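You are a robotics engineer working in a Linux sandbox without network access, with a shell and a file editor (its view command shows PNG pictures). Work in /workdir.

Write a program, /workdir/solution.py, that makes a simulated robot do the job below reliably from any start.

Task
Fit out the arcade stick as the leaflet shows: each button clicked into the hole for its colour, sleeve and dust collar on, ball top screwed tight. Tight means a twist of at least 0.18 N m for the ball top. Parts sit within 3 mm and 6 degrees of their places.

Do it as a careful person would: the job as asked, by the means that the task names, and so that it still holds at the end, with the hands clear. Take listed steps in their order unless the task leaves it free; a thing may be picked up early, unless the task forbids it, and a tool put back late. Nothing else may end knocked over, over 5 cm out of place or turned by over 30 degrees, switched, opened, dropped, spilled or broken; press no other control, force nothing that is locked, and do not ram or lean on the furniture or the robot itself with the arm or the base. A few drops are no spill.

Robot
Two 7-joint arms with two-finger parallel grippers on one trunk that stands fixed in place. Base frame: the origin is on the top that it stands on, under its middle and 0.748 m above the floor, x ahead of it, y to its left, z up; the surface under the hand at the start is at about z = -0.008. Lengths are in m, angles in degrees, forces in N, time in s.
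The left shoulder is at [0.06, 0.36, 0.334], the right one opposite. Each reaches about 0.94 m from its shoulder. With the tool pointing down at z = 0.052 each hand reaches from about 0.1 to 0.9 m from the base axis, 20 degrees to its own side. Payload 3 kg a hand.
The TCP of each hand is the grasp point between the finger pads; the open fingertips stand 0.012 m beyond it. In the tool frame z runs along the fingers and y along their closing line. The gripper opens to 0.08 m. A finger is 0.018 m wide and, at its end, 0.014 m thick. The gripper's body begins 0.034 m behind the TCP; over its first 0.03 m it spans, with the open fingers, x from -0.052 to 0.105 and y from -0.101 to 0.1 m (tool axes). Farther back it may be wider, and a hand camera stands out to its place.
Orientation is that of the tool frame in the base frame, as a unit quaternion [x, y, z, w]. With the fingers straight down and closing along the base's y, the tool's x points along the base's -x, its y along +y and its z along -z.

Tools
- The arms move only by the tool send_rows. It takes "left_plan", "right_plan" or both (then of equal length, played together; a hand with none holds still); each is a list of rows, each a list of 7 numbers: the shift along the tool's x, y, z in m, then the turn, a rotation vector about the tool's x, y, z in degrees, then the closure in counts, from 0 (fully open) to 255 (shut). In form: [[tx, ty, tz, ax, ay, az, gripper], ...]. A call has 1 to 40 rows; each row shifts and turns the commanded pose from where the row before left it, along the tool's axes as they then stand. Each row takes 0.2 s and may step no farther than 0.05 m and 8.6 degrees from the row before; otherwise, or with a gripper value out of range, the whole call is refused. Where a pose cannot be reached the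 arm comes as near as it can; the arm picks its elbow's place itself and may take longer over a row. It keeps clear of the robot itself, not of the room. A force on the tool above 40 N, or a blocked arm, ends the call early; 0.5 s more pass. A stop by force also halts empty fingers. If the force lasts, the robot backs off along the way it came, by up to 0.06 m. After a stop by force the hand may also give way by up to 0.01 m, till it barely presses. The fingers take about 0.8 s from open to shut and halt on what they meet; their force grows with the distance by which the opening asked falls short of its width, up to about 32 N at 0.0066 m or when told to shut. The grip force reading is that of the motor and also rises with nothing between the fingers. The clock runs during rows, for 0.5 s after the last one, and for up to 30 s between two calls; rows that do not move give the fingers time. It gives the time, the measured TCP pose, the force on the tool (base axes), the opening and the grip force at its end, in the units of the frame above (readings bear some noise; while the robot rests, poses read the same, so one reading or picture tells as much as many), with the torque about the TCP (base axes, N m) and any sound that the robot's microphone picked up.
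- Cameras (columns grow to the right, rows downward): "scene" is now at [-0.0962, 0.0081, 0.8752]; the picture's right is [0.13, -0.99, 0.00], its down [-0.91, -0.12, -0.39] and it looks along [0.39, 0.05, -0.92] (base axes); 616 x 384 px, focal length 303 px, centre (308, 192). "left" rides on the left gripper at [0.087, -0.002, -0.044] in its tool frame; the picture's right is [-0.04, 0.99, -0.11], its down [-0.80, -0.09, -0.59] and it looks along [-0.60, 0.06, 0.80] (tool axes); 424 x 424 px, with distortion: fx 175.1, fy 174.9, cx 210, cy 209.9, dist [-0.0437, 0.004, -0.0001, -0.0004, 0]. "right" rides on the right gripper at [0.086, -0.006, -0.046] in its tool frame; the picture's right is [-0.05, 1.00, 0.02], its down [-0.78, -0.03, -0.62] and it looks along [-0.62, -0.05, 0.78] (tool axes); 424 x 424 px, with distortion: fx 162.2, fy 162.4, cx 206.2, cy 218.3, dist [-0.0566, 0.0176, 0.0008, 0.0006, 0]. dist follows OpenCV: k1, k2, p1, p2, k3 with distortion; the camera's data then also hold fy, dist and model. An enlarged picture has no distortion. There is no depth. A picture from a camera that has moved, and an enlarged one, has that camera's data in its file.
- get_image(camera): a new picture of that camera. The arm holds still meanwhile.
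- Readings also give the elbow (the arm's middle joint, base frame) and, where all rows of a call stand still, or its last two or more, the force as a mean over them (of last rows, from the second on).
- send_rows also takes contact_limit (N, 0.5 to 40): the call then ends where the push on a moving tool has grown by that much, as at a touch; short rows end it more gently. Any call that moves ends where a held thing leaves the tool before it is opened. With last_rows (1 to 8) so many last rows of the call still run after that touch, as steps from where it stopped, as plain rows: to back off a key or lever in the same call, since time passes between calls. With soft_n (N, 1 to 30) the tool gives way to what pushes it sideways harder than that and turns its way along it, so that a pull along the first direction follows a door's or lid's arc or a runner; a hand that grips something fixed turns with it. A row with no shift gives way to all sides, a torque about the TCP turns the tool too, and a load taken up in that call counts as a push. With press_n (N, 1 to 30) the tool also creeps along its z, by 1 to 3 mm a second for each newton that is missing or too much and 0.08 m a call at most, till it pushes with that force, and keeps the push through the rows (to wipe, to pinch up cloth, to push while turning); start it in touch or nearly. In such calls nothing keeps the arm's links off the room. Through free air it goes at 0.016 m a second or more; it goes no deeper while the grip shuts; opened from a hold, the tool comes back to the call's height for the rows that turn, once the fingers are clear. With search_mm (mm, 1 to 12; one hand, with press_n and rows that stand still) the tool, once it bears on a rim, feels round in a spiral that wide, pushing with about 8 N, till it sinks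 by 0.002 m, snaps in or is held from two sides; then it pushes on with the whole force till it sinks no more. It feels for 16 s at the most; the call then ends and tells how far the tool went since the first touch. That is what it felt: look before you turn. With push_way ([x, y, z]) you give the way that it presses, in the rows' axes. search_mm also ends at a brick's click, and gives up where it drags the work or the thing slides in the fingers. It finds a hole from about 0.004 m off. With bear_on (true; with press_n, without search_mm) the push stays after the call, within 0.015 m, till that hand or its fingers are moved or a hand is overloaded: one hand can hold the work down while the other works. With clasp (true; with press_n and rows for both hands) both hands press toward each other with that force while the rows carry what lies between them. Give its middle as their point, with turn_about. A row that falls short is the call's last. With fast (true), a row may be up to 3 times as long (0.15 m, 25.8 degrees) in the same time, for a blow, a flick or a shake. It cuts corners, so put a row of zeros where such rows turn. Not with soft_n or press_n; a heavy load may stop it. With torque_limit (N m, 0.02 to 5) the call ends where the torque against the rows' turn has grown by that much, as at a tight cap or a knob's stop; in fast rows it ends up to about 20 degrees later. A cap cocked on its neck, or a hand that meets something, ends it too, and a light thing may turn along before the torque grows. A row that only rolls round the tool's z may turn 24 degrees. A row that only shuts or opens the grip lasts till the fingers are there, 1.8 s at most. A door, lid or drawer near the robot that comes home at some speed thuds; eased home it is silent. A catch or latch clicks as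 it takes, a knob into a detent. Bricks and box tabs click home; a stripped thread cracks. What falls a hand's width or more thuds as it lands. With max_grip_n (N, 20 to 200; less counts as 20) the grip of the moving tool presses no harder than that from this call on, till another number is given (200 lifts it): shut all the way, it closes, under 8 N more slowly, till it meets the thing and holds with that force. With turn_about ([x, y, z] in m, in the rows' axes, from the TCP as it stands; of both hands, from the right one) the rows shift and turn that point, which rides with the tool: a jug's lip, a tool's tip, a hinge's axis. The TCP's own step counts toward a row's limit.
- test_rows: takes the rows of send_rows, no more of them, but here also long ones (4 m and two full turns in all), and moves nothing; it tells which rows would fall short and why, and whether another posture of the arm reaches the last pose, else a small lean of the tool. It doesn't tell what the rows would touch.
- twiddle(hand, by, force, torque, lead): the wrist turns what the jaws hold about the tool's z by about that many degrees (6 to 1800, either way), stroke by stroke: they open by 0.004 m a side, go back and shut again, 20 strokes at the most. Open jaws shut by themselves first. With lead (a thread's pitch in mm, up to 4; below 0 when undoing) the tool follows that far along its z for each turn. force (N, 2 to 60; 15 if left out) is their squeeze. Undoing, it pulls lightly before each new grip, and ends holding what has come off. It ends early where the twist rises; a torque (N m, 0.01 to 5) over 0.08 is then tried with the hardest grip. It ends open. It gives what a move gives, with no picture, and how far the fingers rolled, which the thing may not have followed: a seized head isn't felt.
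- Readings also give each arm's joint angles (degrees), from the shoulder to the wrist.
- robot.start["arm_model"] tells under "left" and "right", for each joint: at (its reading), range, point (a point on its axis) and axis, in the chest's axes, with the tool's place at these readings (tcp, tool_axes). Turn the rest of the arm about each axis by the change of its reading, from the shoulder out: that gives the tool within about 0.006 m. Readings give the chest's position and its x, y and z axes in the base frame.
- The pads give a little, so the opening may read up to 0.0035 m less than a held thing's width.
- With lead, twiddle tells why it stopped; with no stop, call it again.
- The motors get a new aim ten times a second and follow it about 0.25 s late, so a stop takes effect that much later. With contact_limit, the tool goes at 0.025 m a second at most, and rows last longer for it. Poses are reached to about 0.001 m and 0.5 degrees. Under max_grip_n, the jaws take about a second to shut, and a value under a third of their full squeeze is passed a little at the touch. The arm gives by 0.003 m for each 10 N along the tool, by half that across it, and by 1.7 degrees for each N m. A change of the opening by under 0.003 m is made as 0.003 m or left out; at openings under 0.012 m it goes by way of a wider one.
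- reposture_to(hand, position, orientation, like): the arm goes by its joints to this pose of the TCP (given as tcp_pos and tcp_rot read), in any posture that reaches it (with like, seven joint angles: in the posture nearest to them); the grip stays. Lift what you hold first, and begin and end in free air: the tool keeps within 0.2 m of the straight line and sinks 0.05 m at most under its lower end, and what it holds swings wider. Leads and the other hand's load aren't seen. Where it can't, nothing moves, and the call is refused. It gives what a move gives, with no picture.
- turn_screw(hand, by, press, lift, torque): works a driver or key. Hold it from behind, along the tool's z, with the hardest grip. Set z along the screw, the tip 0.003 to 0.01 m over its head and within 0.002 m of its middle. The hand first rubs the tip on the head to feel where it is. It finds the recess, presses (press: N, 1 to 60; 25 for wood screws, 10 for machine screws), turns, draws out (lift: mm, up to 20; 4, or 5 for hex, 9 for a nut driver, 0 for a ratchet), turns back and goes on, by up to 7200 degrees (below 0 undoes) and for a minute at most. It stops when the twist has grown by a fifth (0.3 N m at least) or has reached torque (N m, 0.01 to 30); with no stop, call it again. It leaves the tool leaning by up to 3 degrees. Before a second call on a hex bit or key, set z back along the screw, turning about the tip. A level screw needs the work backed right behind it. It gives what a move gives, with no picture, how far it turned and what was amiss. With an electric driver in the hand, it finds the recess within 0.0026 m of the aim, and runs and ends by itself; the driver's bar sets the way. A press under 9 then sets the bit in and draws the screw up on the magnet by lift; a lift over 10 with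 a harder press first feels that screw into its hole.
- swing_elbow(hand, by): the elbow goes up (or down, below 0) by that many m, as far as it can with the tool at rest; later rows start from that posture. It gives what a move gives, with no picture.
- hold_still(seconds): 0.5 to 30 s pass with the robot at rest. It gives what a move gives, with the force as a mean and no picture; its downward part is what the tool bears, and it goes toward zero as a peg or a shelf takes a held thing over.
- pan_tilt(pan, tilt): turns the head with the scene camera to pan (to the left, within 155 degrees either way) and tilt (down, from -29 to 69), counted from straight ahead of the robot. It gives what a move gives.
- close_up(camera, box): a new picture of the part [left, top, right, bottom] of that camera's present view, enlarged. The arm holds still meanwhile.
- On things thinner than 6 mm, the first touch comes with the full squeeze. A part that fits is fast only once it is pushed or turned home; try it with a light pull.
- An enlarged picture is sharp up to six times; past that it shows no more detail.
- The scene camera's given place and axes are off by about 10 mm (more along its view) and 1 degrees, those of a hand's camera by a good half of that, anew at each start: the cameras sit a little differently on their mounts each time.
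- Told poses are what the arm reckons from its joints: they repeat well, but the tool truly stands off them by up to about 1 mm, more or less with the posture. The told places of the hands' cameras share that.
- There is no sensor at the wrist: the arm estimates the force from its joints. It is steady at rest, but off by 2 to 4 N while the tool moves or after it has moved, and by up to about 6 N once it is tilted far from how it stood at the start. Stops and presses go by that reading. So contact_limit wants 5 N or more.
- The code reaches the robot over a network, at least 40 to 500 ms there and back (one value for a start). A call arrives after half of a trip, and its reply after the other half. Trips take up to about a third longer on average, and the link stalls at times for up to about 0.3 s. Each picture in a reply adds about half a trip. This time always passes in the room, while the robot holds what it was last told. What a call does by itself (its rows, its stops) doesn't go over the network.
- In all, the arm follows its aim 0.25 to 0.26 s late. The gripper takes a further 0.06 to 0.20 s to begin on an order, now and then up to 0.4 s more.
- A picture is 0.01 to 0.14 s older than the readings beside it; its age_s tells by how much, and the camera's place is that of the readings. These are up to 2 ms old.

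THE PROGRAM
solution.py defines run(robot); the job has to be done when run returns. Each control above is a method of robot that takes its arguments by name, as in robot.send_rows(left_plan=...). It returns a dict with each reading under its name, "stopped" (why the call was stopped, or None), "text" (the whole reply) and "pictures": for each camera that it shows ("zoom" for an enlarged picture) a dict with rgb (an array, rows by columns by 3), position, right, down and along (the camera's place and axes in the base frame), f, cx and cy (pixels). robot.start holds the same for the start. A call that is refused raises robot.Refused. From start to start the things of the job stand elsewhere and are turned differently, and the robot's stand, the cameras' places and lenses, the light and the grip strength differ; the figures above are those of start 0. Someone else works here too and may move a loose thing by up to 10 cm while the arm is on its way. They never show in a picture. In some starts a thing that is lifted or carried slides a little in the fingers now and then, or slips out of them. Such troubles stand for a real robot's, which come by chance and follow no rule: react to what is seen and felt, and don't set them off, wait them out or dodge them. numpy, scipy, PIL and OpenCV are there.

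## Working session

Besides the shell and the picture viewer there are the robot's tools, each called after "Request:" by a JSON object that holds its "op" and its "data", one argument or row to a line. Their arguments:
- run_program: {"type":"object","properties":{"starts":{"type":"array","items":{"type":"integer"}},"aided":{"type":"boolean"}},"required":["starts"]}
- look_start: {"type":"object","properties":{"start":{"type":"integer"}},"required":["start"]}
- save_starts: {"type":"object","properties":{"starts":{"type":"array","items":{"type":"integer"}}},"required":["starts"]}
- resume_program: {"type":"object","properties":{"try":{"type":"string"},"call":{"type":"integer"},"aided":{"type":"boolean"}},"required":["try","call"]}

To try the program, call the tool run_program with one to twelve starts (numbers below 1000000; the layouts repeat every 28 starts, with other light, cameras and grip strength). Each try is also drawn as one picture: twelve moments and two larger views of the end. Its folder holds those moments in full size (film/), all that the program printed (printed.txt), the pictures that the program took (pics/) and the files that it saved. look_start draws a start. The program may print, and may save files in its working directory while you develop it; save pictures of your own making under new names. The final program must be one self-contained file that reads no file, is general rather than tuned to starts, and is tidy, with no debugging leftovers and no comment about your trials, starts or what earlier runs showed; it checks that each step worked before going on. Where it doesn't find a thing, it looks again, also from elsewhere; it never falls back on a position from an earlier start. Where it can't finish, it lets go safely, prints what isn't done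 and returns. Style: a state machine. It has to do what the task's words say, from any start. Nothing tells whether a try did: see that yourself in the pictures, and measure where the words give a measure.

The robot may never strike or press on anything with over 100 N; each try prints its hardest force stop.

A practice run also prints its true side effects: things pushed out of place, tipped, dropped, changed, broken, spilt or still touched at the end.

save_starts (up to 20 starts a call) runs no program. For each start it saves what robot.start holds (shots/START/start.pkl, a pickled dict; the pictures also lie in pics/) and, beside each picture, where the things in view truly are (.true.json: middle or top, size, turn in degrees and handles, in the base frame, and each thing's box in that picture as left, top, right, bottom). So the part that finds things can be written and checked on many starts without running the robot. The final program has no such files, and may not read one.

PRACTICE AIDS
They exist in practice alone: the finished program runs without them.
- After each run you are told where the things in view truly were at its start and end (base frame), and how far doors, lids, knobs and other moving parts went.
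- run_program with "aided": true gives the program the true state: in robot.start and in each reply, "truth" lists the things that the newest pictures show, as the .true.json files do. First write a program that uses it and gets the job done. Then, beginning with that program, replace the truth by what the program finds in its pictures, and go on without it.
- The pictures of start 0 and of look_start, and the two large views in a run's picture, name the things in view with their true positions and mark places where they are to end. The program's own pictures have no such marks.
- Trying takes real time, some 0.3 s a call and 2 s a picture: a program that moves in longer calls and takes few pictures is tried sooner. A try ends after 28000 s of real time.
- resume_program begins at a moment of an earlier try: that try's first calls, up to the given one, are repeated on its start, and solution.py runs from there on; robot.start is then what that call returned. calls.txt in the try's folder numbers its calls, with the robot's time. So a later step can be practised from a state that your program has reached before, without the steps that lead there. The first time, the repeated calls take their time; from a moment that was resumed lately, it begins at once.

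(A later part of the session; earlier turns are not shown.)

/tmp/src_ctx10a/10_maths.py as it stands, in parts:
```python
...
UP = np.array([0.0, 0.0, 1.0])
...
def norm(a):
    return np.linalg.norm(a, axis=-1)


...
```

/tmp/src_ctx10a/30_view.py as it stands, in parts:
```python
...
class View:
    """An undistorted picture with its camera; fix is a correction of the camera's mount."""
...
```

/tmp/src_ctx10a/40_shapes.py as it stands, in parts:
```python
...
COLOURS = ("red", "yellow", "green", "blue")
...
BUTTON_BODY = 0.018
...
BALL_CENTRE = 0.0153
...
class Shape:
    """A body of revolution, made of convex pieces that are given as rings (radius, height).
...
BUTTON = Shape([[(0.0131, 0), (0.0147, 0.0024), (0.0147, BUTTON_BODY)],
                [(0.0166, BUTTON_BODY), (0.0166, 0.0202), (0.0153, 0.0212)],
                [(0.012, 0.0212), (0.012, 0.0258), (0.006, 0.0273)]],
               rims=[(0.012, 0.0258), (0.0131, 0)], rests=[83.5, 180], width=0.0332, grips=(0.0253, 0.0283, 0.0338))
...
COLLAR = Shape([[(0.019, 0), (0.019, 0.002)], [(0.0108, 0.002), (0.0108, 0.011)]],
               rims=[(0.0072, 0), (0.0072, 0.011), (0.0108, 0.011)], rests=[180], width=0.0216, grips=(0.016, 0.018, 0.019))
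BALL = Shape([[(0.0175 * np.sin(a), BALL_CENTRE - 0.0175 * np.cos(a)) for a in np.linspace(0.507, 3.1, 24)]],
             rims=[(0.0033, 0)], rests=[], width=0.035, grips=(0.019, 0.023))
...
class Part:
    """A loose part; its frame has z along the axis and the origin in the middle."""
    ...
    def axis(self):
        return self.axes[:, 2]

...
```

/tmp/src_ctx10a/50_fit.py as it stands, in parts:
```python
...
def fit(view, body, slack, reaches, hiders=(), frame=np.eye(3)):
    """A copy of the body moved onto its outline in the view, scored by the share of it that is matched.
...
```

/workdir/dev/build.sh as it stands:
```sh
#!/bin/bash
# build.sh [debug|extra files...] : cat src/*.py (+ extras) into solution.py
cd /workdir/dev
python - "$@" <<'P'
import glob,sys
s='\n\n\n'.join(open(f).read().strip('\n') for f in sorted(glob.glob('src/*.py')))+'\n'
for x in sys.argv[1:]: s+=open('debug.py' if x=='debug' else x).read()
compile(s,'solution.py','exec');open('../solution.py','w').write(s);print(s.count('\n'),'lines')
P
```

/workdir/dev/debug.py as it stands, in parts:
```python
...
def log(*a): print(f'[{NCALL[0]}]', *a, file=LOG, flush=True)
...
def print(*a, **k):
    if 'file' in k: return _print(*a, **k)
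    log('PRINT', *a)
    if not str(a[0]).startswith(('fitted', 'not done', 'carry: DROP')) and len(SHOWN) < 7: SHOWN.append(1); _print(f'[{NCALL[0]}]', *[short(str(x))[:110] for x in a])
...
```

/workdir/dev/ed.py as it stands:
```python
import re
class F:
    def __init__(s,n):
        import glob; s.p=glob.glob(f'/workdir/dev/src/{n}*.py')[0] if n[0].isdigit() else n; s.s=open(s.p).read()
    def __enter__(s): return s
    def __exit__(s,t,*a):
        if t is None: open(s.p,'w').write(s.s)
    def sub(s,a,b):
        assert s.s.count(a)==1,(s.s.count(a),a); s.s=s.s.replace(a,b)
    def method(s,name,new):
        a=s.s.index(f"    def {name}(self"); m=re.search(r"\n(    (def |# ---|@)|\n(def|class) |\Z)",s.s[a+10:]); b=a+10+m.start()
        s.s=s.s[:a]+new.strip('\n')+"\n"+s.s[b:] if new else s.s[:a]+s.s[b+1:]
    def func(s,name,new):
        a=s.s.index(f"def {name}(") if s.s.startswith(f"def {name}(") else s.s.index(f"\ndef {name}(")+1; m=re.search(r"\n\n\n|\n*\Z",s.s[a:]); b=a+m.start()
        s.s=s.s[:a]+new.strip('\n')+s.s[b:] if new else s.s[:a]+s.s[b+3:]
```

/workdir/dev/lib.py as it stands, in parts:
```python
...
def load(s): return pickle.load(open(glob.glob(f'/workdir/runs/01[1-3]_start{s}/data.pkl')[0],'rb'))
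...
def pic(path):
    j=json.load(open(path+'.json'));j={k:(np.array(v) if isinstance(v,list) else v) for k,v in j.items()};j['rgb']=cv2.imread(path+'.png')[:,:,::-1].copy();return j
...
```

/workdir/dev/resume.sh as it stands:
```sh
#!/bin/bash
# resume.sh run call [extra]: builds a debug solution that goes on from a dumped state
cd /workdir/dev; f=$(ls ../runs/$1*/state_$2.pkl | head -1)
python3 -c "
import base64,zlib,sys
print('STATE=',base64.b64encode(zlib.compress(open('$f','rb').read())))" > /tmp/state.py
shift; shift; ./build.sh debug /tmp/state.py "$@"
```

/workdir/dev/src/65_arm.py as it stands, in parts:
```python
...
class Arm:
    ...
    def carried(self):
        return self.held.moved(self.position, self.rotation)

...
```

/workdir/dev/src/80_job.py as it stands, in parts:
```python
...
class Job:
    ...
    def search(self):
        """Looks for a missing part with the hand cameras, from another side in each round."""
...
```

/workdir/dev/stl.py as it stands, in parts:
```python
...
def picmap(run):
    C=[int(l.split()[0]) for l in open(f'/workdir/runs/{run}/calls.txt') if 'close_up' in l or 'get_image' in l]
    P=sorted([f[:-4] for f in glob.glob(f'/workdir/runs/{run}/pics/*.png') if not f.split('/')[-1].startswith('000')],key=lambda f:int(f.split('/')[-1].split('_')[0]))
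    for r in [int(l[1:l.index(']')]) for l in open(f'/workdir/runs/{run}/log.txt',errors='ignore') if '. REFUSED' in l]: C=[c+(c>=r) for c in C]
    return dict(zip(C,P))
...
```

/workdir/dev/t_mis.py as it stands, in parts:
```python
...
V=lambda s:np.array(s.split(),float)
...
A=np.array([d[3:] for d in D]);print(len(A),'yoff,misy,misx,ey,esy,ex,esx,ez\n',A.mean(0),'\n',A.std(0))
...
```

```bash
cd /workdir/dev; cat >> t_mis.py <<'P'
for k in sorted({d[1] for d in D}):
    B=A[[d[1]==k for d in D]];print(k,len(B),B.mean(0),B.std(0))
E={}
for f in sorted(glob.glob('../runs/04[4-9]*/log.txt')+glob.glob('../runs/050*/log.txt')):
    n=0;prev=None
    for l in open(f,errors='ignore'):
        m=re.search(r"stance Step\(kind='(.*?)'.*\) (\w+) cost \S+ pitch (\S+) yaw (\S+)",l)
        if m: a=np.radians(float(m[4]));y=np.array([-np.sin(a),np.cos(a),0]);x=np.array([-np.cos(a),-np.sin(a),0])
        if '-> grasp' in l: n=0
        m=re.search(r'\[(\d+)\] +fit (check_grip) (.*?) \[(.*?)\] tilt \S+ s (\S+) err \[(.*?)\] truetilt \d+ moved \[(.*?)\]',l)
        if m and m[1]!=prev:
            prev=m[1];e=V(m[6]);mv=V(m[7])
            if abs(e).max()<4: E.setdefault((m[3].split()[-1],n),[]).append([e@x,e@y,e[2],*mv])
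            n+=1
for k in sorted(E):
    if k[1]<3: print(k,len(E[k]),np.mean(E[k],0),np.std(E[k],0))
P
python t_mis.py | tail -19; cat src/40_shapes.py | head -80; cat src/50_fit.py
```

```text
misx 1.0594892472122246 [1.66 2.22] [-0.5  -0.39]
blue button 85 [-0.09  0.03 -1.01 -0.04 -0.    0.92 -0.1   0.89] [0.4  0.5  0.55 0.58 0.64 0.57 0.63 0.51]
collar 42 [ 0.01  0.17  0.12 -0.    0.17 -0.3  -0.18 -0.1 ] [0.32 0.66 0.6  0.53 0.68 0.66 0.73 0.53]
green button 84 [-0.01 -0.01 -0.94  0.01  0.01  0.78 -0.16  0.97] [0.33 0.46 0.64 0.52 0.56 0.7  0.59 0.53]
red button 84 [-0.03  0.02 -0.92  0.02  0.04  0.74 -0.18  0.96] [0.45 0.54 0.57 0.55 0.69 0.65 0.65 0.52]
sleeve 42 [-0.06 -0.03  0.06  0.12  0.1  -0.22 -0.15 -0.09] [0.36 0.45 0.73 0.51 0.56 0.78 0.66 0.65]
yellow button 84 [-0.05  0.04 -0.97 -0.07 -0.03  0.85 -0.12  0.92] [0.45 0.48 0.63 0.65 0.54 0.69 0.56 0.51]
('button', 0) 342 [ 0.39 -0.    0.67  0.32 -0.06 -0.19] [0.64 0.59 0.52 0.21 0.47 0.46]
('button', 1) 335 [ 0.69 -0.02  0.83  0.18  0.01 -0.11] [0.63 0.57 0.54 0.21 0.31 0.34]
('button', 2) 338 [ 0.82 -0.02  0.93  0.2  -0.   -0.11] [0.65 0.58 0.52 0.17 0.31 0.3 ]
('collar', 0) 49 [-0.32 -0.   -0.13 -0.01 -0.11 -0.3 ] [0.63 0.62 0.49 0.17 0.38 0.27]
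('collar', 1) 42 [-0.3   0.06 -0.08  0.06  0.02 -0.04] [0.64 0.57 0.48 0.18 0.29 0.3 ]
('collar', 2) 42 [-0.3  -0.   -0.1  -0.03 -0.03 -0.03] [0.66 0.53 0.53 0.14 0.26 0.29]
('sleeve', 0) 46 [-0.19  0.08 -0.14 -0.03  0.04 -0.28] [0.71 0.57 0.49 0.11 0.38 0.36]
('sleeve', 1) 42 [-0.29  0.08 -0.15 -0.01 -0.01 -0.16] [0.73 0.62 0.76 0.11 0.36 0.39]
('sleeve', 2) 42 [-0.22  0.12 -0.09  0.03  0.01  0.05] [0.78 0.51 0.65 0.1  0.28 0.32]
('top', 0) 49 [-0.48  0.01  0.03 -0.18 -0.01 -0.36] [0.64 0.58 0.47 0.17 0.51 0.46]
('top', 1) 47 [-0.6  -0.14 -0.05 -0.1  -0.02  0.03] [0.67 0.58 0.51 0.21 0.33 0.41]
('top', 2) 47 [-0.71  0.01 -0.08  0.02  0.01  0.11] [0.67 0.58 0.52 0.17 0.29 0.36]
# ---------------------------------------------------------------- the kit
# Sizes are nominal; the kit's scale is measured on the case.

HUES = {"red": 357.0, "yellow": 42.0, "green": 130.0, "blue": 219.0, "purple": 271.0}
COLOURS = ("red", "yellow", "green", "blue")

CASE_HALF = np.array([0.145, 0.088])
CASE_HEIGHT = 0.05
CASE_CORNER = 0.014
HOLE_RADIUS = 0.015
FAR_ROW = np.array([(-0.0018, 0.0188, 0), (0.037, 0.0316, 0), (0.077, 0.0316, 0), (0.1148, 0.0206, 0)])
HOLES = np.concatenate([FAR_ROW, FAR_ROW + (-0.005, -0.042, 0)])
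STRIPE = np.array([(x, y, 0) for x in (-0.1175, 0.028) for y in (-0.0663, -0.0609)])
SHAFT = np.array([-0.088, 0.0, 0.0])
SHAFT_RADIUS = 0.0045
SHAFT_SHOULDER = 0.026
SHAFT_HEIGHT = 0.034
THREAD_LENGTH = SHAFT_HEIGHT - SHAFT_SHOULDER
THREAD_LEAD = 0.001
BUTTON_BODY = 0.018
PLUNGER_WIDTH = 0.024
PLUNGER_FOOT = 0.0215
PLUNGER_MIDDLE = 0.0234
PLUNGER_GRIP = 2
UNCLICKED = 0.0013
BALL_CENTRE = 0.0153


def circle(radius, count=48):
    angle = (np.arange(count) + 0.5) * 2 * np.pi / count
    return radius * np.stack([np.cos(angle), np.sin(angle), 0 * angle], 1)


class Shape:
    """A body of revolution, made of convex pieces that are given as rings (radius, height).

    rims are the sharp rings on its end faces, rests the tilts other than upright that it can lie at;
    width is the jaws' gap when it is held, and grips are the TCP's heights, the firmest first.
    """

    def __init__(self, pieces, rims, rests, width, grips):
        self.rims, self.rests, self.width, self.grips = rims, rests, width, grips
        self.rings = np.concatenate(pieces)
        self.radius, self.height = self.rings.max(0)
        self.pieces = [np.concatenate([circle(r) + h * UP for r, h in piece]) for piece in pieces]


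BUTTON = Shape([[(0.0131, 0), (0.0147, 0.0024), (0.0147, BUTTON_BODY)],
                [(0.0166, BUTTON_BODY), (0.0166, 0.0202), (0.0153, 0.0212)],
                [(0.012, 0.0212), (0.012, 0.0258), (0.006, 0.0273)]],
               rims=[(0.012, 0.0258), (0.0131, 0)], rests=[83.5, 180], width=0.0332, grips=(0.0253, 0.0283, 0.0338))
SLEEVE = Shape([[(0.0068, 0), (0.0068, 0.0256)]],
               rims=[(0.0049, 0), (0.0049, 0.0256)], rests=[90], width=0.0136, grips=(0.0235, 0.027, 0.031))
COLLAR = Shape([[(0.019, 0), (0.019, 0.002)], [(0.0108, 0.002), (0.0108, 0.011)]],
               rims=[(0.0072, 0), (0.0072, 0.011), (0.0108, 0.011)], rests=[180], width=0.0216, grips=(0.016, 0.018, 0.019))
BALL = Shape([[(0.0175 * np.sin(a), BALL_CENTRE - 0.0175 * np.cos(a)) for a in np.linspace(0.507, 3.1, 24)]],
             rims=[(0.0033, 0)], rests=[], width=0.035, grips=(0.019, 0.023))
KINDS = {**{f"{colour} button": (BUTTON, colour) for colour in COLOURS},
         "sleeve": (SLEEVE, "dark"), "collar": (COLLAR, "dark"), "ball top": (BALL, "purple")}


class Part:
    """A loose part; its frame has z along the axis and the origin in the middle."""

    least_share = 0.55

    def __init__(self, kind, scale, position, axes=np.eye(3)):
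        self.kind, self.scale, self.position, self.axes = kind, scale, np.array(position), axes
        self.shape, self.look = KINDS[kind]
        self.radius, self.height = scale * self.shape.radius, scale * self.shape.height
        self.score = 0.0

    @property
    def axis(self):
        return self.axes[:, 2]

    @property
    def tilt(self):
        return np.degrees(np.arccos(np.clip(self.axis[2], -1, 1)))

# ---------------------------------------------------------------- fitting outlines

QUARTER_TURN = np.array([[0.0, -1.0], [1.0, 0.0]])


def likeness(rgb, look):
    """How much colours resemble a look; it drops by 1 or more across a clear border."""
    rgb = np.asarray(rgb, np.float32)
    if look not in HUES:
        return np.log(rgb.max(-1) + 4) * (2.5 if look == "light" else -2.5)
    angles = np.radians(HUES[look] - np.array([0, 120, 240], np.float32))
    along, across = rgb @ np.cos(angles), rgb @ np.sin(angles)
    return 4 * np.maximum(along - 0.8 * np.abs(across), 0) / (rgb.max(-1) + 8)


def hull(pixels):
    """Indices of the convex hull and the outward normals of its sides."""
    index = cv2.convexHull(pixels.astype(np.float32), returnPoints=False)[:, 0]
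    return index, unit(np.roll(pixels[index], -1, 0) - pixels[index]) @ QUARTER_TURN


def inside(pixels, cloud, border):
    if np.any(pixels.min(0) > cloud.max(0) + border) or np.any(pixels.max(0) < cloud.min(0) - border):
        return np.zeros(len(pixels), bool)
    index, normals = hull(cloud)
    return np.all(pixels @ normals.T - dot(cloud[index], normals) < border, axis=1)


def outline(view, body, hiders):
    """Visible points of a body's outline as (points, normals, look), and their share of the whole."""
    pieces, marks = body.pieces(), body.marks(view.origin)
    clouds = [view.project(points) for points, _ in pieces + marks]
    hiders = [view.project(points) for points in hiders]
    runs, whole = [], 0
    for number, ((points, look), cloud) in enumerate(zip(pieces + marks, clouds)):
        index, normals = hull(cloud)
        corners = points[index]
        sides = np.roll(corners, -1, 0) - corners
        ends = np.cumsum(norm(sides))
        at = np.linspace(0, ends[-1], int(150 * np.sqrt(ends[-1])), endpoint=False)
        side = np.searchsorted(ends, at, "right")
        spots = corners[side] + sides[side] - unit(sides[side]) * (ends[side] - at)[:, None]
        pixels, keep = view.project(spots), np.ones(len(spots), bool)
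        for other in clouds[:len(pieces)]:
            if number < len(pieces) and other is not cloud:
                keep &= ~inside(pixels, other, 0.5)
        whole += keep.sum()
        keep &= view.holds(pixels, 4)
        for other in hiders:
            keep &= ~inside(pixels, other, 3)
        if keep.any():
            runs.append((spots[keep], normals[side][keep], look))
    return runs, sum(len(run[0]) for run in runs) / whole


def edge_peaks(view, points, normals, look, steps):
    """Along each normal, the strength of every edge that suits the look, and its offset in pixels."""
    steps = np.arange(steps[0] - 3, steps[-1] + 3.1, 0.5)
    lines = view.project(points)[:, None] + normals[:, None] * steps[:, None]
    along = normals[:, None] @ QUARTER_TURN * 0.0009 / np.median(view.pixel_size(points))
    profile = np.mean([sample(view.smooth, lines + s * along) for s in np.linspace(-1, 1, 7)], 0)
    slope = norm(profile[:, 6:-4] - profile[:, 4:-6])
    before, here, after = slope[:, :-2], slope[:, 1:-1], slope[:, 2:]
    strength = here * ((here > before) & (here >= after) & (here > 1.2 + 0.025 * profile[:, 6:-6].max(-1)))
    if look != "rim":
        like = likeness(profile, look)
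        strength *= np.clip(like[:, 1:-11] - like[:, 11:-1] + 0.3, 0, 1)
    strength /= strength.max(1, keepdims=True) + 1e-6
    if look == "hole":
        strength = (strength > 0.45) * (np.cumsum(strength[:, ::-1] > 0.45, 1)[:, ::-1] == 1) * 1.0
    bend = np.minimum(before - 2 * here + after, -1e-6)
    return strength, steps[6:-6] + np.clip(0.25 * (before - after) / bend, -0.25, 0.25)


def best_shift(strength, normals, span, blur):
    """The shift in the picture that lays the most of an outline on edges."""
    support = cv2.dilate(np.sqrt(strength), np.ones((1, 2 * int(blur) + 1), np.uint8))
    support = cv2.GaussianBlur(support, (0, 1), blur)
    grid = np.linspace(-span, span, 2 * int(span / blur) + 1)
    shifts = np.stack(np.meshgrid(grid, grid), -1).reshape(-1, 2)
    shifts = shifts[norm(shifts) <= span]
    votes = np.take_along_axis(support, np.rint(2 * (normals @ shifts.T + span)).astype(int), 1).mean(0)
    return shifts[np.argmax(votes - 0.03 * norm(shifts) / span)]


def fit(view, body, slack, reaches, hiders=(), frame=np.eye(3)):
    """A copy of the body moved onto its outline in the view, scored by the share of it that is matched.

    slack tells how far it may be off: three shifts (m) and three turns (degrees) in the frame's axes.
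    """
    start, body = body, copy.copy(body)
    slack = np.array([*slack[:3], *np.radians(slack[3:])])
    moved = np.zeros(6)
    for reach in reaches:
        runs, share = outline(view, body, hiders)
        if share < 0.15:
            body.score = 0.0
            break
        points, normals = (np.concatenate([run[i] for run in runs]) for i in (0, 1))
        size = view.pixel_size(points)
        noise, span = 0.00015 + 0.5 * size, np.ceil(reach / np.median(size)) + 1
        strength, offsets = map(np.concatenate, zip(*[edge_peaks(view, *run, (-span, span)) for run in runs]))
        expected = normals @ best_shift(strength, normals, span, max(1.0, np.median(noise / size)))
        nearness = np.exp(-2 * ((offsets - expected[:, None]) / min(span, 0.003 / np.median(size))) ** 2)
        pick = np.arange(len(points)), np.argmax(strength * nearness, 1)
        edge, found = view.project(points) + normals * offsets[pick][:, None], strength[pick] > 0
        planes = unit(np.cross(view.ray(edge), view.ray(edge + normals @ QUARTER_TURN)))
        gap = dot(planes, points - view.origin)
        J = np.hstack([planes @ frame, np.cross(points - body.position, planes) @ frame]) * slack
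        miss = (offsets[pick] - expected) * size
        for width in np.geomspace(min(reach, 0.002), 0.0003, 5):
            weight = found / (1 + (miss / np.maximum(width, noise)) ** 2) ** 2 / (1.5 * noise) ** 2
            step = -np.linalg.solve(J.T * weight @ J + np.eye(6), J.T * weight @ gap + moved)
            miss = gap + J @ step
        moved += step
        body.position = start.position + frame @ (moved * slack)[:3]
        body.axes = Rotation.from_rotvec(frame @ (moved * slack)[3:]).as_matrix() @ start.axes
        body.score = np.mean(found & (np.abs(miss) < 2 * noise)) * min(1.0, share / body.least_share)
    return body
```

```bash
cd /workdir/dev; cat > t_ins.py <<'P'
import re,glob,sys,numpy as np,collections
np.set_printoptions(precision=2,suppress=True,linewidth=200)
V=lambda s:np.array(s.split(),float)
C=collections.defaultdict(collections.Counter);S=collections.defaultdict(list)
for f in sorted(sum((glob.glob(f'../runs/{p}/log.txt') for p in sys.argv[1:]),[])):
    ins=False
    for l in open(f,errors='ignore'):
        m=re.search(r"stance Step\(kind='(.*?)'.*\) (\w+) cost \S+ pitch (\S+) yaw (\S+)",l)
        if m: kind=m[1].split()[-1];a=np.radians(float(m[4]));y=np.array([-np.sin(a),np.cos(a),0]);x=np.array([-np.cos(a),-np.sin(a),0])
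        if 'STATE' in l:
            if ins and len(P)>2:
                C[kind][len(P)-2]+=1; d=P[-1][0]-P[1][0]; F=P[-1][1]-P[1][1]; S[kind].append([d@x,d@y,F@x,F@y])
            ins='insert' in l;P=[]
        m=re.search(r'\. (send) . .* t \S+ \[(.*?)\] F \[(.*?)\]',l)
        if m and ins: P.append((V(m[2]),V(m[3])))
for k in C: print(k,sorted(C[k].items()),np.mean(S[k],0),np.std(S[k],0))
P
python t_ins.py '049*' '050*' '046*'; cat t_ref.py | head -30
```

```text
button [(1, 2), (3, 180), (4, 51), (5, 2), (6, 34), (7, 8), (8, 1), (12, 1), (15, 1), (16, 3), (17, 3)] [ 0.37  0.02 -0.05 -0.08] [0.67 0.67 1.05 1.01]
sleeve [(3, 25), (4, 2), (6, 7), (7, 1)] [ 0.3  -0.05 -0.05  0.17] [0.73 0.71 1.25 1.05]
collar [(3, 22), (4, 3), (5, 1), (6, 8), (7, 1)] [ 0.34  0.01 -0.11 -0.18] [0.7  0.64 1.12 1.07]
top [(1, 40), (3, 2)] [-0.14  0.03 -0.14 -0.08] [0.39 0.36 1.32 1.14]
from stl import *
import ast
D=[]
for run in [os.path.basename(p) for p in sorted(glob.glob('/workdir/runs/03[45]_*')+glob.glob('/workdir/runs/025_*'))]:
    j=state(run); cur={}; car=False
    for l in open(f'/workdir/runs/{run}/log.txt',errors='ignore'):
        if 'STATE ->' in l: car='-> carry' in l or '-> set_down' in l
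        if 'PRINT' in l and ':' in l: car=False
        if '. repo' in l:
            h=l.split()[3]; q=np.array(re.search(r'op \S+ \[(.*?)\]',l)[1].split(),float)
            D.append((run,l.split()[0],h,cur.get(h),q,1,j.arms[h=='r'],car)); cur[h]=q
        elif '. send' in l:
            h=l.split()[3]; p=np.array(re.search(r' t \S+ \[(.*?)\]',l)[1].split(),float)/1e3
            if h in cur:
                ch=j.arms[h=='r'].chain; cur[h]=ch.follow(cur[h],p,ch.forward(cur[h])[1])[0]
        elif 'REFUSED repo' in l:
            d=ast.literal_eval(l[l.index('{'):l.index('}')+1]); h=l[l.index('}')+2]
            D.append((run,l.split()[0],h,cur.get(h),np.array(d['like']),0,j.arms[h=='r'],car))
print(len(D),sum(1-d[5] for d in D))


X=[];Y=[]
for d in D:
    if d[3] is None or d[3][5]<-33 or not d[7]: continue
    a=d[6]; ch=a.chain; Q=np.linspace(d[3],d[4],30); P,R,B=ch.forward(Q); s=np.linspace(0,1,30)[:,None]
    Z=R[:,:,2]; zi=unit(Z[0]*(1-s)+Z[-1]*s); ang=lambda a,b:np.degrees(np.arccos(np.clip(dot(a,b),-1,1)))
    U=R[:,2,:]; rv=Rotation.from_matrix(R[0].T@R[-1]).as_rotvec(); S=R[0]@Rotation.from_rotvec(s*rv).as_matrix(); T=ang(Z,-UP)
    f=dict(slerp=max(angle_between(a,b) for a,b in zip(R,S)),slerpz=ang(Z,S[:,:,2]).max(),slerpu=ang(U,S[:,2,:]).max(),umin=np.minimum(ang(U,U[0]),ang(U,U[-1])).max(),u0m=ang(U,U[0]).max(),udev=ang(U,unit(U[0]*(1-s)+U[-1]*s)).max(),zdev=ang(Z,zi).max(),zmin=np.minimum(ang(Z,Z[0]),ang(Z,Z[-1])).max(),zex=(ang(Z,Z[0])+ang(Z,Z[-1])-ang(Z[0],Z[-1])).max(),
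      uex=(ang(U,U[0])+ang(U,U[-1])-ang(U[0],U[-1])).max(),u0=ang(U,U[0]).max()-ang(U[0],U[-1]),tilt=ang(Z,-UP).max()-ang(Z[[0,-1]],-UP).max(),dex=ch.dexterity(Q).min(),
      dq5=abs(d[4]-d[3])[4], wz=B[:,ch.ball_link==4,2].min(),q6=min(d[3][5],d[4][5]))
```

```bash
cd /workdir/dev; cat > t_mis2.py <<'P'
import re,glob,sys,numpy as np,collections
np.set_printoptions(precision=2,suppress=True,linewidth=200)
V=lambda s:np.array(s.split(),float)
E=collections.defaultdict(list);W=collections.Counter()
for f in sorted(glob.glob('../runs/04[4-9]*/log.txt')+glob.glob('../runs/050*/log.txt')):
    n=0;prev=None
    for l in open(f,errors='ignore'):
        m=re.search(r"stance Step\(kind='(.*?)'.*\) (\w+) cost \S+ pitch (\S+) yaw (\S+)",l)
        if m: a=np.radians(float(m[4]));y=np.array([-np.sin(a),np.cos(a),0]);x=np.array([-np.cos(a),-np.sin(a),0]);side=m[2]
        if '-> grasp' in l: n=0
        m=re.search(r'\[(\d+)\] +fit (check_grip) (.*?) \[(.*?)\] tilt \S+ s (\S+) err \[(.*?)\] truetilt \d+ moved \[(.*?)\]',l)
        if m and m[1]==prev:
            e=V(m[6]);mv=V(m[7])
            if n==0 and abs(e).max()<8 and float(m[5])>.7: E[m[3]].append([e@x,e@y,e[2],*mv,float(m[5])-s0,s0])
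            if float(m[5])>s0+.1 and float(m[5])>.55: W[m[3].split()[-1]]+=1; print(f.split('/')[2],m[1],m[3],n,s0,m[5],'moved',mv,'gentle err',np.array([e0@x,e0[2]]),'slid err',np.array([e@x,e[2]])) if '050' in f or '049' in f else 0
            n+=1
        if m: prev=m[1];s0=float(m[5]);e0=V(m[6])
for k in sorted(E): print(k,len(E[k]),np.mean(E[k],0),np.std(E[k],0))
print(W)
P
python t_mis2.py | tail -60
```

```text
Traceback (most recent call last):
  File "/workdir/dev/t_mis2.py", line 14, in <module>
    if n==0 and abs(e).max()<8 and float(m[5])>.7: E[m[3]].append([e@x,e@y,e[2],*mv,float(m[5])-s0,s0])
                                                                     ^
NameError: name 'x' is not defined
```

```bash
cd /workdir/dev; sed -i 's/    n=0;prev=None/    n=0;prev=None;x=y=np.zeros(3)/' t_mis2.py; python t_mis2.py > /tmp/o.txt; wc -l /tmp/o.txt; tail -38 /tmp/o.txt
```

```text
44 /tmp/o.txt
049_start492974 164 yellow button 0 0.81 0.96 moved [ 1.6  0.4 -1.3] gentle err [1.1 0.5] slid err [2.2 1.2]
049_start492974 287 red button 0 0.75 0.93 moved [ 2.5  0.7 -1.6] gentle err [0.19 0.9 ] slid err [2.25 1.9 ]
049_start492974 366 green button 0 0.81 0.94 moved [ 1.1  0.2 -1.4] gentle err [0.6 0.5] slid err [1.4 1. ]
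049_start615738 119 green button 0 0.8 0.92 moved [ 1.9 -0.2 -0.5] gentle err [-0.57  0.4 ] slid err [0.82 1.  ]
049_start615738 155 blue button 0 0.67 0.84 moved [ 2.   0.8 -0.7] gentle err [-0.5  0.2] slid err [1.  0.8]
049_start615738 196 red button 0 0.74 0.90 moved [ 2.   0.5 -1. ] gentle err [-0.5  0.2] slid err [1.1 1.6]
049_start623627 330 red button 0 0.84 0.98 moved [ 0.7 -0.2 -0.1] gentle err [1.34 1.1 ] slid err [1.77 1.  ]
049_start623627 412 green button 0 0.76 0.90 moved [ 1.4 -0.9 -0.8] gentle err [0.58 0.  ] slid err [1.66 0.9 ]
049_start687825 355 yellow button 1 0.23 0.92 moved [-0.4 -0.5  4.6] gentle err [0.6 4.5] slid err [0.6 0.8]
049_start77862 109 green button 0 0.86 0.97 moved [ 1.3  0.5 -0.1] gentle err [-1.23  0.8 ] slid err [-0.41  1.2 ]
049_start852407 299 red button 1 0.81 0.93 moved [ 0.4  0.3 -0.5] gentle err [0.57 0.4 ] slid err [0.93 0.7 ]
049_start853733 269 blue button 0 0.66 0.81 moved [ 0.7 -0.3  0.9] gentle err [-0.81 -1.2 ] slid err [-0.81 -2.2 ]
049_start853733 298 blue button 0 0.68 0.95 moved [ 1.5 -0.5 -1.8] gentle err [-0.82 -1.4 ] slid err [ 1.24 -1.1 ]
049_start925412 375 yellow button 2 0.71 0.88 moved [ 0.8 -0.  -0.6] gentle err [1.23 1.2 ] slid err [2.01 1.7 ]
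050_start119015 294 yellow button 1 0.26 0.93 moved [-0.7 -0.2  4.8] gentle err [-0.67  4.3 ] slid err [-0.76  0.2 ]
050_start245788 255 blue button 0 0.75 0.94 moved [ 0.3 -0.2 -0.3] gentle err [0.56 0.2 ] slid err [0.88 0.5 ]
050_start291172 345 green button 1 0.76 0.92 moved [ 1.1 -0.3 -0.9] gentle err [1.34 0.7 ] slid err [2.34 1.3 ]
050_start313681 108 red button 0 0.65 0.91 moved [ 2.2  0.2 -0.8] gentle err [-0.64 -0.2 ] slid err [0.98 0.9 ]
050_start313681 328 blue button 0 0.83 0.93 moved [ 1.3  0.3 -0.6] gentle err [0.07 1.2 ] slid err [0.99 1.7 ]
050_start439567 336 blue button 0 0.74 0.89 moved [ 0.8 -0.  -0.2] gentle err [0.4 0.4] slid err [1.1 0.8]
050_start698316 396 sleeve 0 0.63 0.76 moved [ 2.1 -0.6 -1.7] gentle err [-0.4  0.8] slid err [1.8 2. ]
050_start778259 129 green button 0 0.77 0.93 moved [ 0.8  0.3 -0.4] gentle err [-0.26  0.9 ] slid err [0.5 1.3]
050_start778259 167 blue button 0 0.66 0.96 moved [ 2.5  0.2 -0.8] gentle err [-0.86 -0.1 ] slid err [1.28 0.7 ]
050_start832270 228 blue button 0 0.72 0.94 moved [ 1.  -0.  -0.2] gentle err [1.17 0.7 ] slid err [1.89 1.2 ]
050_start832270 282 yellow button 0 0.75 0.89 moved [ 0.7  0.5 -0.8] gentle err [0.  0.6] slid err [0.72 1.3 ]
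050_start832270 325 red button 0 0.76 0.95 moved [ 1.1 -0.1 -1.1] gentle err [0.26 0.8 ] slid err [1.09 1.3 ]
050_start931798 307 red button 0 0.7 0.85 moved [ 1.9 -0.2 -0.8] gentle err [-0.61  0.  ] slid err [0.73 0.7 ]
050_start931798 357 green button 1 0.82 0.93 moved [ 1.3 -0.4 -1. ] gentle err [ 0.43 -0.1 ] slid err [1.56 0.7 ]
050_start96993 116 green button 0 0.65 0.88 moved [ 0.9  0.1 -1. ] gentle err [-0.37 -0.3 ] slid err [0.61 0.4 ]
050_start96993 160 yellow button 0 0.87 0.98 moved [ 1.  -0.1 -0.6] gentle err [0.41 0.5 ] slid err [1.17 0.6 ]
ball top 49 [-0.66  0.   -0.07 -0.37 -0.02 -0.28  0.    0.99] [0.74 0.59 0.55 0.54 0.54 0.6  0.02 0.02]
blue button 89 [ 0.91 -0.04  0.96  0.73 -0.13 -0.44  0.03  0.89] [0.77 0.64 0.71 0.6  0.5  0.67 0.07 0.08]
collar 48 [-0.62  0.04 -0.32 -0.35 -0.1  -0.12 -0.01  0.91] [1.02 0.59 0.61 0.72 0.39 0.44 0.04 0.07]
green button 84 [ 0.9   0.01  1.02  1.   -0.01 -0.64  0.03  0.88] [0.67 0.49 0.55 0.6  0.44 0.6  0.07 0.07]
red button 84 [ 0.8  -0.    1.    0.86 -0.02 -0.5   0.03  0.9 ] [0.65 0.59 0.51 0.65 0.46 0.64 0.06 0.07]
sleeve 41 [ 0.3   0.08  0.17  0.43  0.03 -0.61  0.    0.88] [1.51 0.57 1.17 1.54 0.39 1.13 0.08 0.11]
yellow button 85 [ 0.97  0.03  1.03  0.81 -0.1  -0.47  0.01  0.9 ] [0.68 0.61 0.51 0.53 0.49 0.55 0.05 0.05]
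Counter({'button': 62, 'sleeve': 2})
```

```bash
cd /workdir/dev; cat > t_bias.py <<'P'
from stl import *
import collections
np.set_printoptions(precision=2)
NAMES = {'sleeve': 'shaft sleeve', 'collar': 'dust collar', 'ball top': 'ball top', **{c + ' button': c + ' arcade button' for c in COLOURS}}
def btn(a=.0131,b=.0147,c=.0166,d=.0153,e=.012,h0=0,h1=.0024,h2=.018,h3=.0202,h4=.0212,h5=.0258,h6=.0273):
    return Shape([[(a,h0),(b,h1),(b,h2)],[(c,h2),(c,h3),(d,h4)],[(e,h4),(e,h5),(.006,h6)]],[(e,h5),(a,h0)],BUTTON.rests,BUTTON.width,BUTTON.grips)
def bal(r): return Shape([[(r*np.sin(a),BALL_CENTRE-r*np.cos(a)) for a in np.linspace(0.507,3.1,24)]],BALL.rims,[],BALL.width,BALL.grips)
def col(a,b): return Shape([[(a,0),(a,.002)],[(b,.002),(b,.011)]],[(0.0072,0),(0.0072,0.011),(b,0.011)],[180],COLLAR.width,COLLAR.grips)
VAR={'button':dict(old=BUTTON,body=btn(a=.0133,b=.0149),flange=btn(c=.0168,d=.0155),pl=btn(e=.0122),bf=btn(a=.0133,b=.0149,c=.0168,d=.0155),all=btn(a=.0133,b=.0149,c=.0168,d=.0155,e=.0122)),
 'top':dict(old=BALL,a=bal(.0174)),'collar':dict(old=COLLAR,a=col(.0189,.0107)),'sleeve':{}}
E=collections.defaultdict(list)
for p in sorted(sum((glob.glob('/workdir/runs/'+a) for a in sys.argv[1:]),[])):
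    run=os.path.basename(p);M=picmap(run);prev=None;n=0
    for c,who,meta,o,ax,b,rp,ra,hid,fr,T in pickle.load(open(p+'/rec.pkl','rb')):
        if who!='check_grip' or c==prev: continue
        prev=c;k=b['kind'].split()[-1];n+=1
        if k=='button' and n%4: continue
        T=[np.array(t['centre']) for t in T if t['name']==NAMES[b['kind']] and norm(np.array(t['centre'])-rp)<.004]
        if not T or c not in M: continue
        v=View(pic(M[c]));v.origin,v.axes=o,ax
        for name,sh in VAR[k].items():
            q=Part(b['kind'],b['scale'],b['position'],b['axes']);q.shape=sh
            r=fit(v,q,(0.003,0.0007,0.004,1,6,1),(0.002,0.001,0.001),hid,fr)
            E[k,name].append([*((r.position-T[0])@fr*1e3),r.score,np.degrees(r.axis@fr[:,0]-UP@fr[:,0])])
for k in E: print(k,len(E[k]),np.mean(E[k],0),np.std(E[k],0))
P
time python t_bias.py '049*' '050*'; sed -n 80,132p src/40_shapes.py
```

```text
('button', 'old') 145 [ 0.97  0.01 -1.01  0.92  1.41] [0.72 0.56 0.49 0.03 4.72]
('button', 'body') 145 [ 0.49  0.   -0.8   0.92  1.7 ] [0.72 0.57 0.49 0.04 4.7 ]
('button', 'flange') 145 [ 0.97  0.01 -1.01  0.93  1.42] [0.7  0.56 0.49 0.04 4.72]
('button', 'pl') 145 [ 0.65  0.01 -0.77  0.92  0.95] [0.72 0.57 0.49 0.04 4.85]
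('button', 'bf') 145 [ 0.49  0.   -0.8   0.92  1.72] [0.71 0.57 0.49 0.04 4.71]
('button', 'all') 145 [ 0.15  0.   -0.54  0.91  1.31] [0.71 0.57 0.5  0.04 4.87]
('collar', 'old') 77 [-0.53  0.07  0.29  0.93  1.37] [0.76 0.58 0.48 0.06 6.56]
('collar', 'a') 77 [-0.21  0.07  0.09  0.92  1.48] [0.81 0.57 0.5  0.07 6.55]
('top', 'old') 91 [-0.82 -0.    0.2   0.99  0.03] [0.76 0.54 0.46 0.01 0.53]
('top', 'a') 91 [-0.32 -0.   -0.07  0.99 -0.  ] [0.76 0.53 0.45 0.01 0.55]

    @property
    def foot(self):
        return self.position - self.axis * self.height / 2

    def depth(self):
        """How far its lowest point is under its middle."""
        radius, height = self.scale * self.shape.rings.T
        return np.max(radius * norm(self.axis[:2]) - (height - self.height / 2) * self.axis[2])

    def pieces(self):
        return [(self.foot + self.scale * piece @ self.axes.T, self.look) for piece in self.shape.pieces]

    def marks(self, eye):
        """The rims that face an eye."""
        rims = [(self.foot + self.scale * (circle(r) + h * UP) @ self.axes.T, h) for r, h in self.shape.rims]
        return [(rim, "rim") for rim, h in rims if unit(eye - rim[0]) @ self.axis * (1 if h else -1) > 0.3]

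    def moved(self, shift, turn=np.eye(3)):
        """The same part after a turn about the origin and a shift."""
        return Part(self.kind, self.scale, shift + turn @ self.position, turn @ self.axes)


class Case:
    """The case; its frame lies in the plate, x from the shaft to the holes."""

    least_share = 0.2

    def __init__(self, position, axes, scale):
        self.position, self.axes, self.scale = position, axes, scale
        self.fitted = {}
        self.score = 0.0

    def place(self, nominal):
        return self.position + self.scale * np.asarray(nominal) @ self.axes.T

    def rim(self):
        corners = circle(CASE_CORNER, 24)
        return self.place(corners + np.sign(corners) * [*(CASE_HALF - CASE_CORNER), 0])

    def block(self):
        return np.concatenate([self.rim(), self.rim() - self.scale * CASE_HEIGHT * UP])

    def covers(self, point, border=0.0):
        return np.all(np.abs((point - self.position) @ self.axes)[:2] < self.scale * CASE_HALF + border)

    def pieces(self):
        return [(self.place(piece + HOLES[index] - BUTTON_BODY * UP), colour)
                for index, colour in self.fitted.items() for piece in BUTTON.pieces[1:]]

    def marks(self, eye):
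        holes = [circle(HOLE_RADIUS) + hole for index, hole in enumerate(HOLES) if index not in self.fitted]
        return [(self.rim(), "light"), (self.place(STRIPE), "dark")] + [(self.place(hole), "hole") for hole in holes]
real	0m13.882s
user	0m12.230s
sys	0m0.213s
```

```bash
cd /workdir/dev; cat src/75_grips.py
```

```text
# ---------------------------------------------------------------- ways to take and to place

CARRY_HEIGHT = 0.055
STROKE = 160
UPRIGHT = 3
PITCH_TIERS = [(0,), (-10, 10), (-20, 20), (-15, 15, -25, 30), (40, -30)]
CRAMPED_TIERS = np.array_split(sorted(range(-39, 64, 3), key=abs), 4)
DRAW_BACKS = (0, 0.06, 0.12)
RIGHTING_PITCHES = (62, 58, 54, 50, 45, 35, 20, 0, -15, -25, -30, -35)


def lowest_tip(rotation):
    """The lowest edge of the fingertips, from the TCP."""
    lean = rotation[2, 0]
    return rotation @ (-np.sign(lean) * FINGER_HALF_WIDTH * (abs(lean) > 0.05), 0, FINGERTIP)


def upright_pitch(held):
    """The pitch of the hand at which a held part stands upright."""
    return np.degrees(np.arctan2(held.axis[0], -held.axis[2]))


def grip_point(part, rotation, room, grip=0):
    """Where the TCP goes to take a part; one that is to be turned over is taken with the very tips."""
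    rise, back = part.scale * part.shape.grips[grip] - part.height / 2, 0.003 * grip * np.array([1, 1, 0])
    if part.shape is BALL and part.tilt > UPRIGHT:
        rise, back = -0.001, 0.004 + 0.002 * grip
    elif part.tilt > 30:
        rise, back = min(rise, 0.0065) if part.tilt < 135 else 0.003 - part.height / 2, 0.004 + 0.002 * grip
    elif part.shape is BUTTON and grip == PLUNGER_GRIP:
        return plunger_point(part, rotation)
    point = part.position + part.axis * rise - back * rotation[:, 2]
    floor = room.support(part.position) + (0.0045 if part.shape is COLLAR else 0.0025)
    return np.array([*point[:2], max(point[2], floor - lowest_tip(rotation)[2])])


def plunger_point(button, rotation):
    """Where the TCP goes for the fingers to pass over a button's rim and meet the middle of its plunger."""
    tip, lean = lowest_tip(rotation), rotation[:, 2] * (1, 1, 0)
    return button.foot + UP * button.scale * PLUNGER_FOOT - (tip if tip @ lean > 0 else tip * UP)


def release_point(held, seat, rotation, room):
    """Where the TCP is when a held part is as far into its seat as the fingers can take it."""
    point = seat.position - rotation @ held.position
    if held.shape is BALL:
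        return point + UP * held.scale * THREAD_LENGTH
    floor = room.case.position[2] + (0.0058 if held.shape is BUTTON else 0.003)
    return np.array([*point[:2], max(point[2] + 0.001, floor - lowest_tip(rotation)[2])])


def entry_height(seat, room):
    """The height at which a part's foot first meets its seat."""
    return room.case.position[2] + (0 if seat.shape is BUTTON else seat.scale * SHAFT_HEIGHT)


def approach_opening(part):
    width = part.scale * part.shape.width if part.tilt < 135 else 2 * part.radius
    return width + 0.014


def release_opening(part):
    return part.scale * part.shape.width + 0.007


def stances(planner, pitches, aim, hover, yaws=range(0, 360, 15), watched=None):
    """Stances at aim(rotation), the best first; from a watched part, a leaning hand may draw back as it rises."""
    found = []
    for pitch, yaw in itertools.product(pitches, yaws):
        rotation = tool_down(yaw, pitch)
        low = aim(rotation)
        highs = [np.array([*(low - back * rotation[:, 2])[:2], max(hover, low[2] + 0.025)])
                 for back in (DRAW_BACKS if watched and pitch else [0])]
        found.append(planner.stance(pitch, rotation, low, highs, watched))
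    return sorted(filter(None, found), key=stance_cost)


def taking_stances(arm, room, part, pitch, cramped):
    """Stances at a loose part; in a cramped place the jaws open less and may take it higher up."""
    planner = Planner(arm, room, approach_opening(part) - 0.007 * cramped, without=part)
    heading = np.degrees(np.arctan2(part.axis[1], part.axis[0]))
    yaws = (heading, heading + 180) if UPRIGHT < part.tilt < 170 else range(0, 360, 5 if cramped else 15)
    return [stance._replace(cost=stance.cost + grip ** 2)
            for grip in range(len(part.shape.grips) if cramped else 1)
            for stance in stances(planner, [pitch], lambda rotation: grip_point(part, rotation, room, grip),
                                  room.case.position[2] + CARRY_HEIGHT, yaws, part)]


def freeing_stances(arms, room, part):
    """Stances to draw a fallen part away from what it lies against, however it comes to sit in the jaws."""
    support, found = room.support(part.position), []
    points = np.concatenate([points for points, _ in part.pieces()])
    for share, pitches in itertools.product((0, 0.7, 1.3), CRAMPED_TIERS):
        for arm, side in itertools.product(arms, {share, -share}):
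            def aim(rotation):
                way = unit(rotation[:, 0] * (1, 1, 0))
                point = part.position + side * way * np.ptp(points @ way) / 2
                return np.array([*point[:2], max(point[2] + 0.006, support + 0.0025 - lowest_tip(rotation)[2])])

            planner = Planner(arm, room, np.hypot(2 * part.radius, part.height) + 0.006, without=part)
            found += stances(planner, pitches, aim, room.case.position[2] + CARRY_HEIGHT, range(0, 360, 10), part)
        if found:
            break
    return found


def seating_stances(arm, room, held, seat):
    planner = Planner(arm, room, release_opening(held))
    pitch = upright_pitch(held)
    hover = entry_height(seat, room) + 0.028 - (tool_down(0, pitch) @ held.foot)[2]
    return stances(planner, [pitch], lambda rotation: release_point(held, seat, rotation, room), hover, range(0, 360, 10))


def turning_stances(arm, room, ball):
    """Stances round the ball top on its thread; those cost more that allow only short strokes."""
    planner, found = Planner(arm, room, release_opening(ball) + 0.002), []
    for pitches in PITCH_TIERS:
        for stance in stances(planner, pitches, lambda _: ball.position + 0.001 * UP, ball.position[2] + 0.05, range(0, 360, 30))[:8]:
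            joints, _ = arm.chain.follow(stance.joints, stance.low, stance.rotation)
            stroke = sum(abs(planner.free_turn(joints, ball.position, way * STROKE / 2)) for way in (-1, 1))
            found.append(stance._replace(cost=stance.cost + 2 * STROKE / (stroke + 1)))
        if any(stance.cost < 8 for stance in found):
            break
    return found


def as_held(part, stance):
    return part.moved(-stance.low @ stance.rotation, stance.rotation.T)


def plan_fetch(arms, room, part, seat, cramped=False):
    """Stances to take a part from, the best first, and whether it can go from them straight to its seat."""
    direct, indirect = [], []
    for pitches in CRAMPED_TIERS if cramped else PITCH_TIERS if part.tilt < 30 else [RIGHTING_PITCHES]:
        for arm, pitch in itertools.product(arms, pitches):
            takes = taking_stances(arm, room, part, pitch, cramped)
            if part.tilt > UPRIGHT:
                indirect += [take._replace(cost=0.1 * take.cost + righting_left(as_held(part, take))) for take in takes]
            elif takes:
                seats = seating_stances(arm, room, as_held(part, takes[0]), seat)
                direct += [take._replace(cost=take.cost + seats[0].cost) for take in takes if seats]
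                indirect += takes
        if any(stance.cost < 8 for stance in direct) or cramped and indirect:
            break
    if not indirect and not cramped:
        return plan_fetch(arms, room, part, seat, True)
    return sorted(direct or indirect, key=stance_cost), bool(direct)


def parts_in_the_way(arms, room, part, seat):
    """The loose parts that keep the hand from a part."""
    bare = copy.copy(room)
    bare.parts = [part]
    for take in plan_fetch(arms, bare, part, seat)[0][:1]:
        spheres = hand_spheres(take.opening)
        centres = take.low + spheres[:, :3] @ take.rotation.T
        return [other for other in room.parts
                if other is not part and np.min(distances(centres, [bulk(other)]) - spheres[:, 3:]) < 0.006]
    return []


def righting_left(held):
    """By how many degrees the hand's easy pitches fall short of standing a held part up."""
    return max(0.0, abs(wrap(upright_pitch(held) - 12)) - 25)


def free_spots(room):
    """Places on the top with room all round them; first the roomy ones that both arms reach well."""
    x, y = np.meshgrid(np.arange(0.14, 0.6, 0.04), np.arange(-0.3, 0.6, 0.04))
    spots = np.stack([x.ravel(), y.ravel(), np.full(x.size, room.table)], 1)
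    to_furniture = distances(spots, room.furniture(guarded=True)).min(1)
    gaps = np.minimum(distances(spots, room.work()[1:]).min(1), to_furniture)
    order = np.argsort(norm(spots - (0.38, 0.04, 0)) - 5 * np.minimum(gaps, 0.1) - 2 * np.minimum(to_furniture, 0.15))
    return spots[order][gaps[order] > 0.04]
```

```bash
cd /workdir/dev; python - <<'P'
from ed import F
with F('40') as f:
    f.sub("[[(0.0131, 0), (0.0147, 0.0024), (0.0147, BUTTON_BODY)],","[[(0.0133, 0), (0.0149, 0.0024), (0.0149, BUTTON_BODY)],")
    f.sub("[(0.012, 0.0212), (0.012, 0.0258), (0.006, 0.0273)]],","[(0.0122, 0.0212), (0.0122, 0.0258), (0.006, 0.0273)]],")
    f.sub("rims=[(0.012, 0.0258), (0.0131, 0)]","rims=[(0.0122, 0.0258), (0.0133, 0)]")
    f.sub("[[(0.019, 0), (0.019, 0.002)], [(0.0108, 0.002), (0.0108, 0.011)]],","[[(0.0189, 0), (0.0189, 0.002)], [(0.0107, 0.002), (0.0107, 0.011)]],")
    f.sub("(0.0072, 0.011), (0.0108, 0.011)]","(0.0072, 0.011), (0.0107, 0.011)]")
    f.sub("(0.0175 * np.sin(a), BALL_CENTRE - 0.0175 * np.cos(a)) for a in np.linspace(0.507,","(0.0174 * np.sin(a), BALL_CENTRE - 0.0174 * np.cos(a)) for a in np.linspace(0.497,")
with F('80') as f:
    f.sub("            pivot = arm.carried().position\n","            pivot = arm.position + arm.rotation @ (arm.held.position * (1, 0, 1))\n")
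P
python -c "
from lib import *
print(BALL.rings[[0,-1]],BALL.radius,BALL.height)"; ./resume.sh 050_start439567 481
```

```text
[[0.0083 0.    ]
 [0.0007 0.0327]] 0.017373467609349588 0.03268495161475506
2287 lines
```

Request:
{"op": "resume_program", "data": {
  "try": "050_start439567",
  "call": 481,
  "aided": true
}}

```text
start 439567: the program ran to its end; ended at 1169 s after 127 calls; force stops 0; side effects: none; picture: runs/052_start439567/film.png
truly, at the start (base frame, m): arcade stick case middle [0.231, 0.572, 0.038], turned 1.0 degrees; shaft sleeve middle [0.059, 0.223, 0.007], turned 74.0 degrees; dust collar middle [0.489, 0.419, 0.0], turned -33.0 degrees; green arcade button middle [0.115, 0.115, 0.008], turned -94.0 degrees; red arcade button middle [0.485, 0.247, 0.008], turned 2.0 degrees; yellow arcade button middle [0.339, 0.233, 0.008], turned 173.0 degrees; blue arcade button middle [0.456, 0.059, 0.008], turned -104.0 degrees; yellow arcade button middle [0.354, 0.031, 0.008], turned 2.0 degrees; blue arcade button middle [0.417, 0.357, 0.008], turned 36.0 degrees; green arcade button middle [0.492, 0.578, 0.008], turned -54.0 degrees; red arcade button middle [0.246, 0.262, 0.008], turned -172.0 degrees; ball top middle [0.432, 0.298, 0.011], turned -108.0 degrees; dust filter middle [0.406, -0.067, -0.002], turned -112.0 degrees; dust filter middle [0.324, -0.047, -0.002], turned -119.0 degrees; second window handle middle [0.81, 0.074, 0.53], turned to 0.0 degrees (shut 0.0, open 90.0); white fan middle [0.415, -0.166, 0.001], turned -48.0 degrees
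truly, at the end (base frame, m): arcade stick case middle [0.23, 0.572, 0.038], turned 1.0 degrees; shaft sleeve middle [0.138, 0.57, 0.06], turned 169.0 degrees; dust collar middle [0.138, 0.57, 0.052], turned -43.0 degrees; green arcade button middle [0.306, 0.562, 0.041], turned -79.0 degrees; red arcade button middle [0.268, 0.606, 0.041], turned -3.0 degrees; yellow arcade button middle [0.223, 0.547, 0.041], turned -121.0 degrees; blue arcade button middle [0.35, 0.595, 0.041], turned -101.0 degrees; yellow arcade button middle [0.31, 0.606, 0.041], turned -78.0 degrees; blue arcade button middle [0.264, 0.562, 0.041], turned 85.0 degrees; green arcade button middle [0.228, 0.591, 0.041], turned -9.0 degrees; red arcade button middle [0.346, 0.551, 0.041], turned -125.0 degrees; ball top middle [0.138, 0.57, 0.09], turned -69.0 degrees
truly, parts that move: second window handle turns from 0 (shut) to 90 (open) degrees: 0 at the start, 0 to 0 on the way, 0 at the end
left [] real 836 s cpu 7
```

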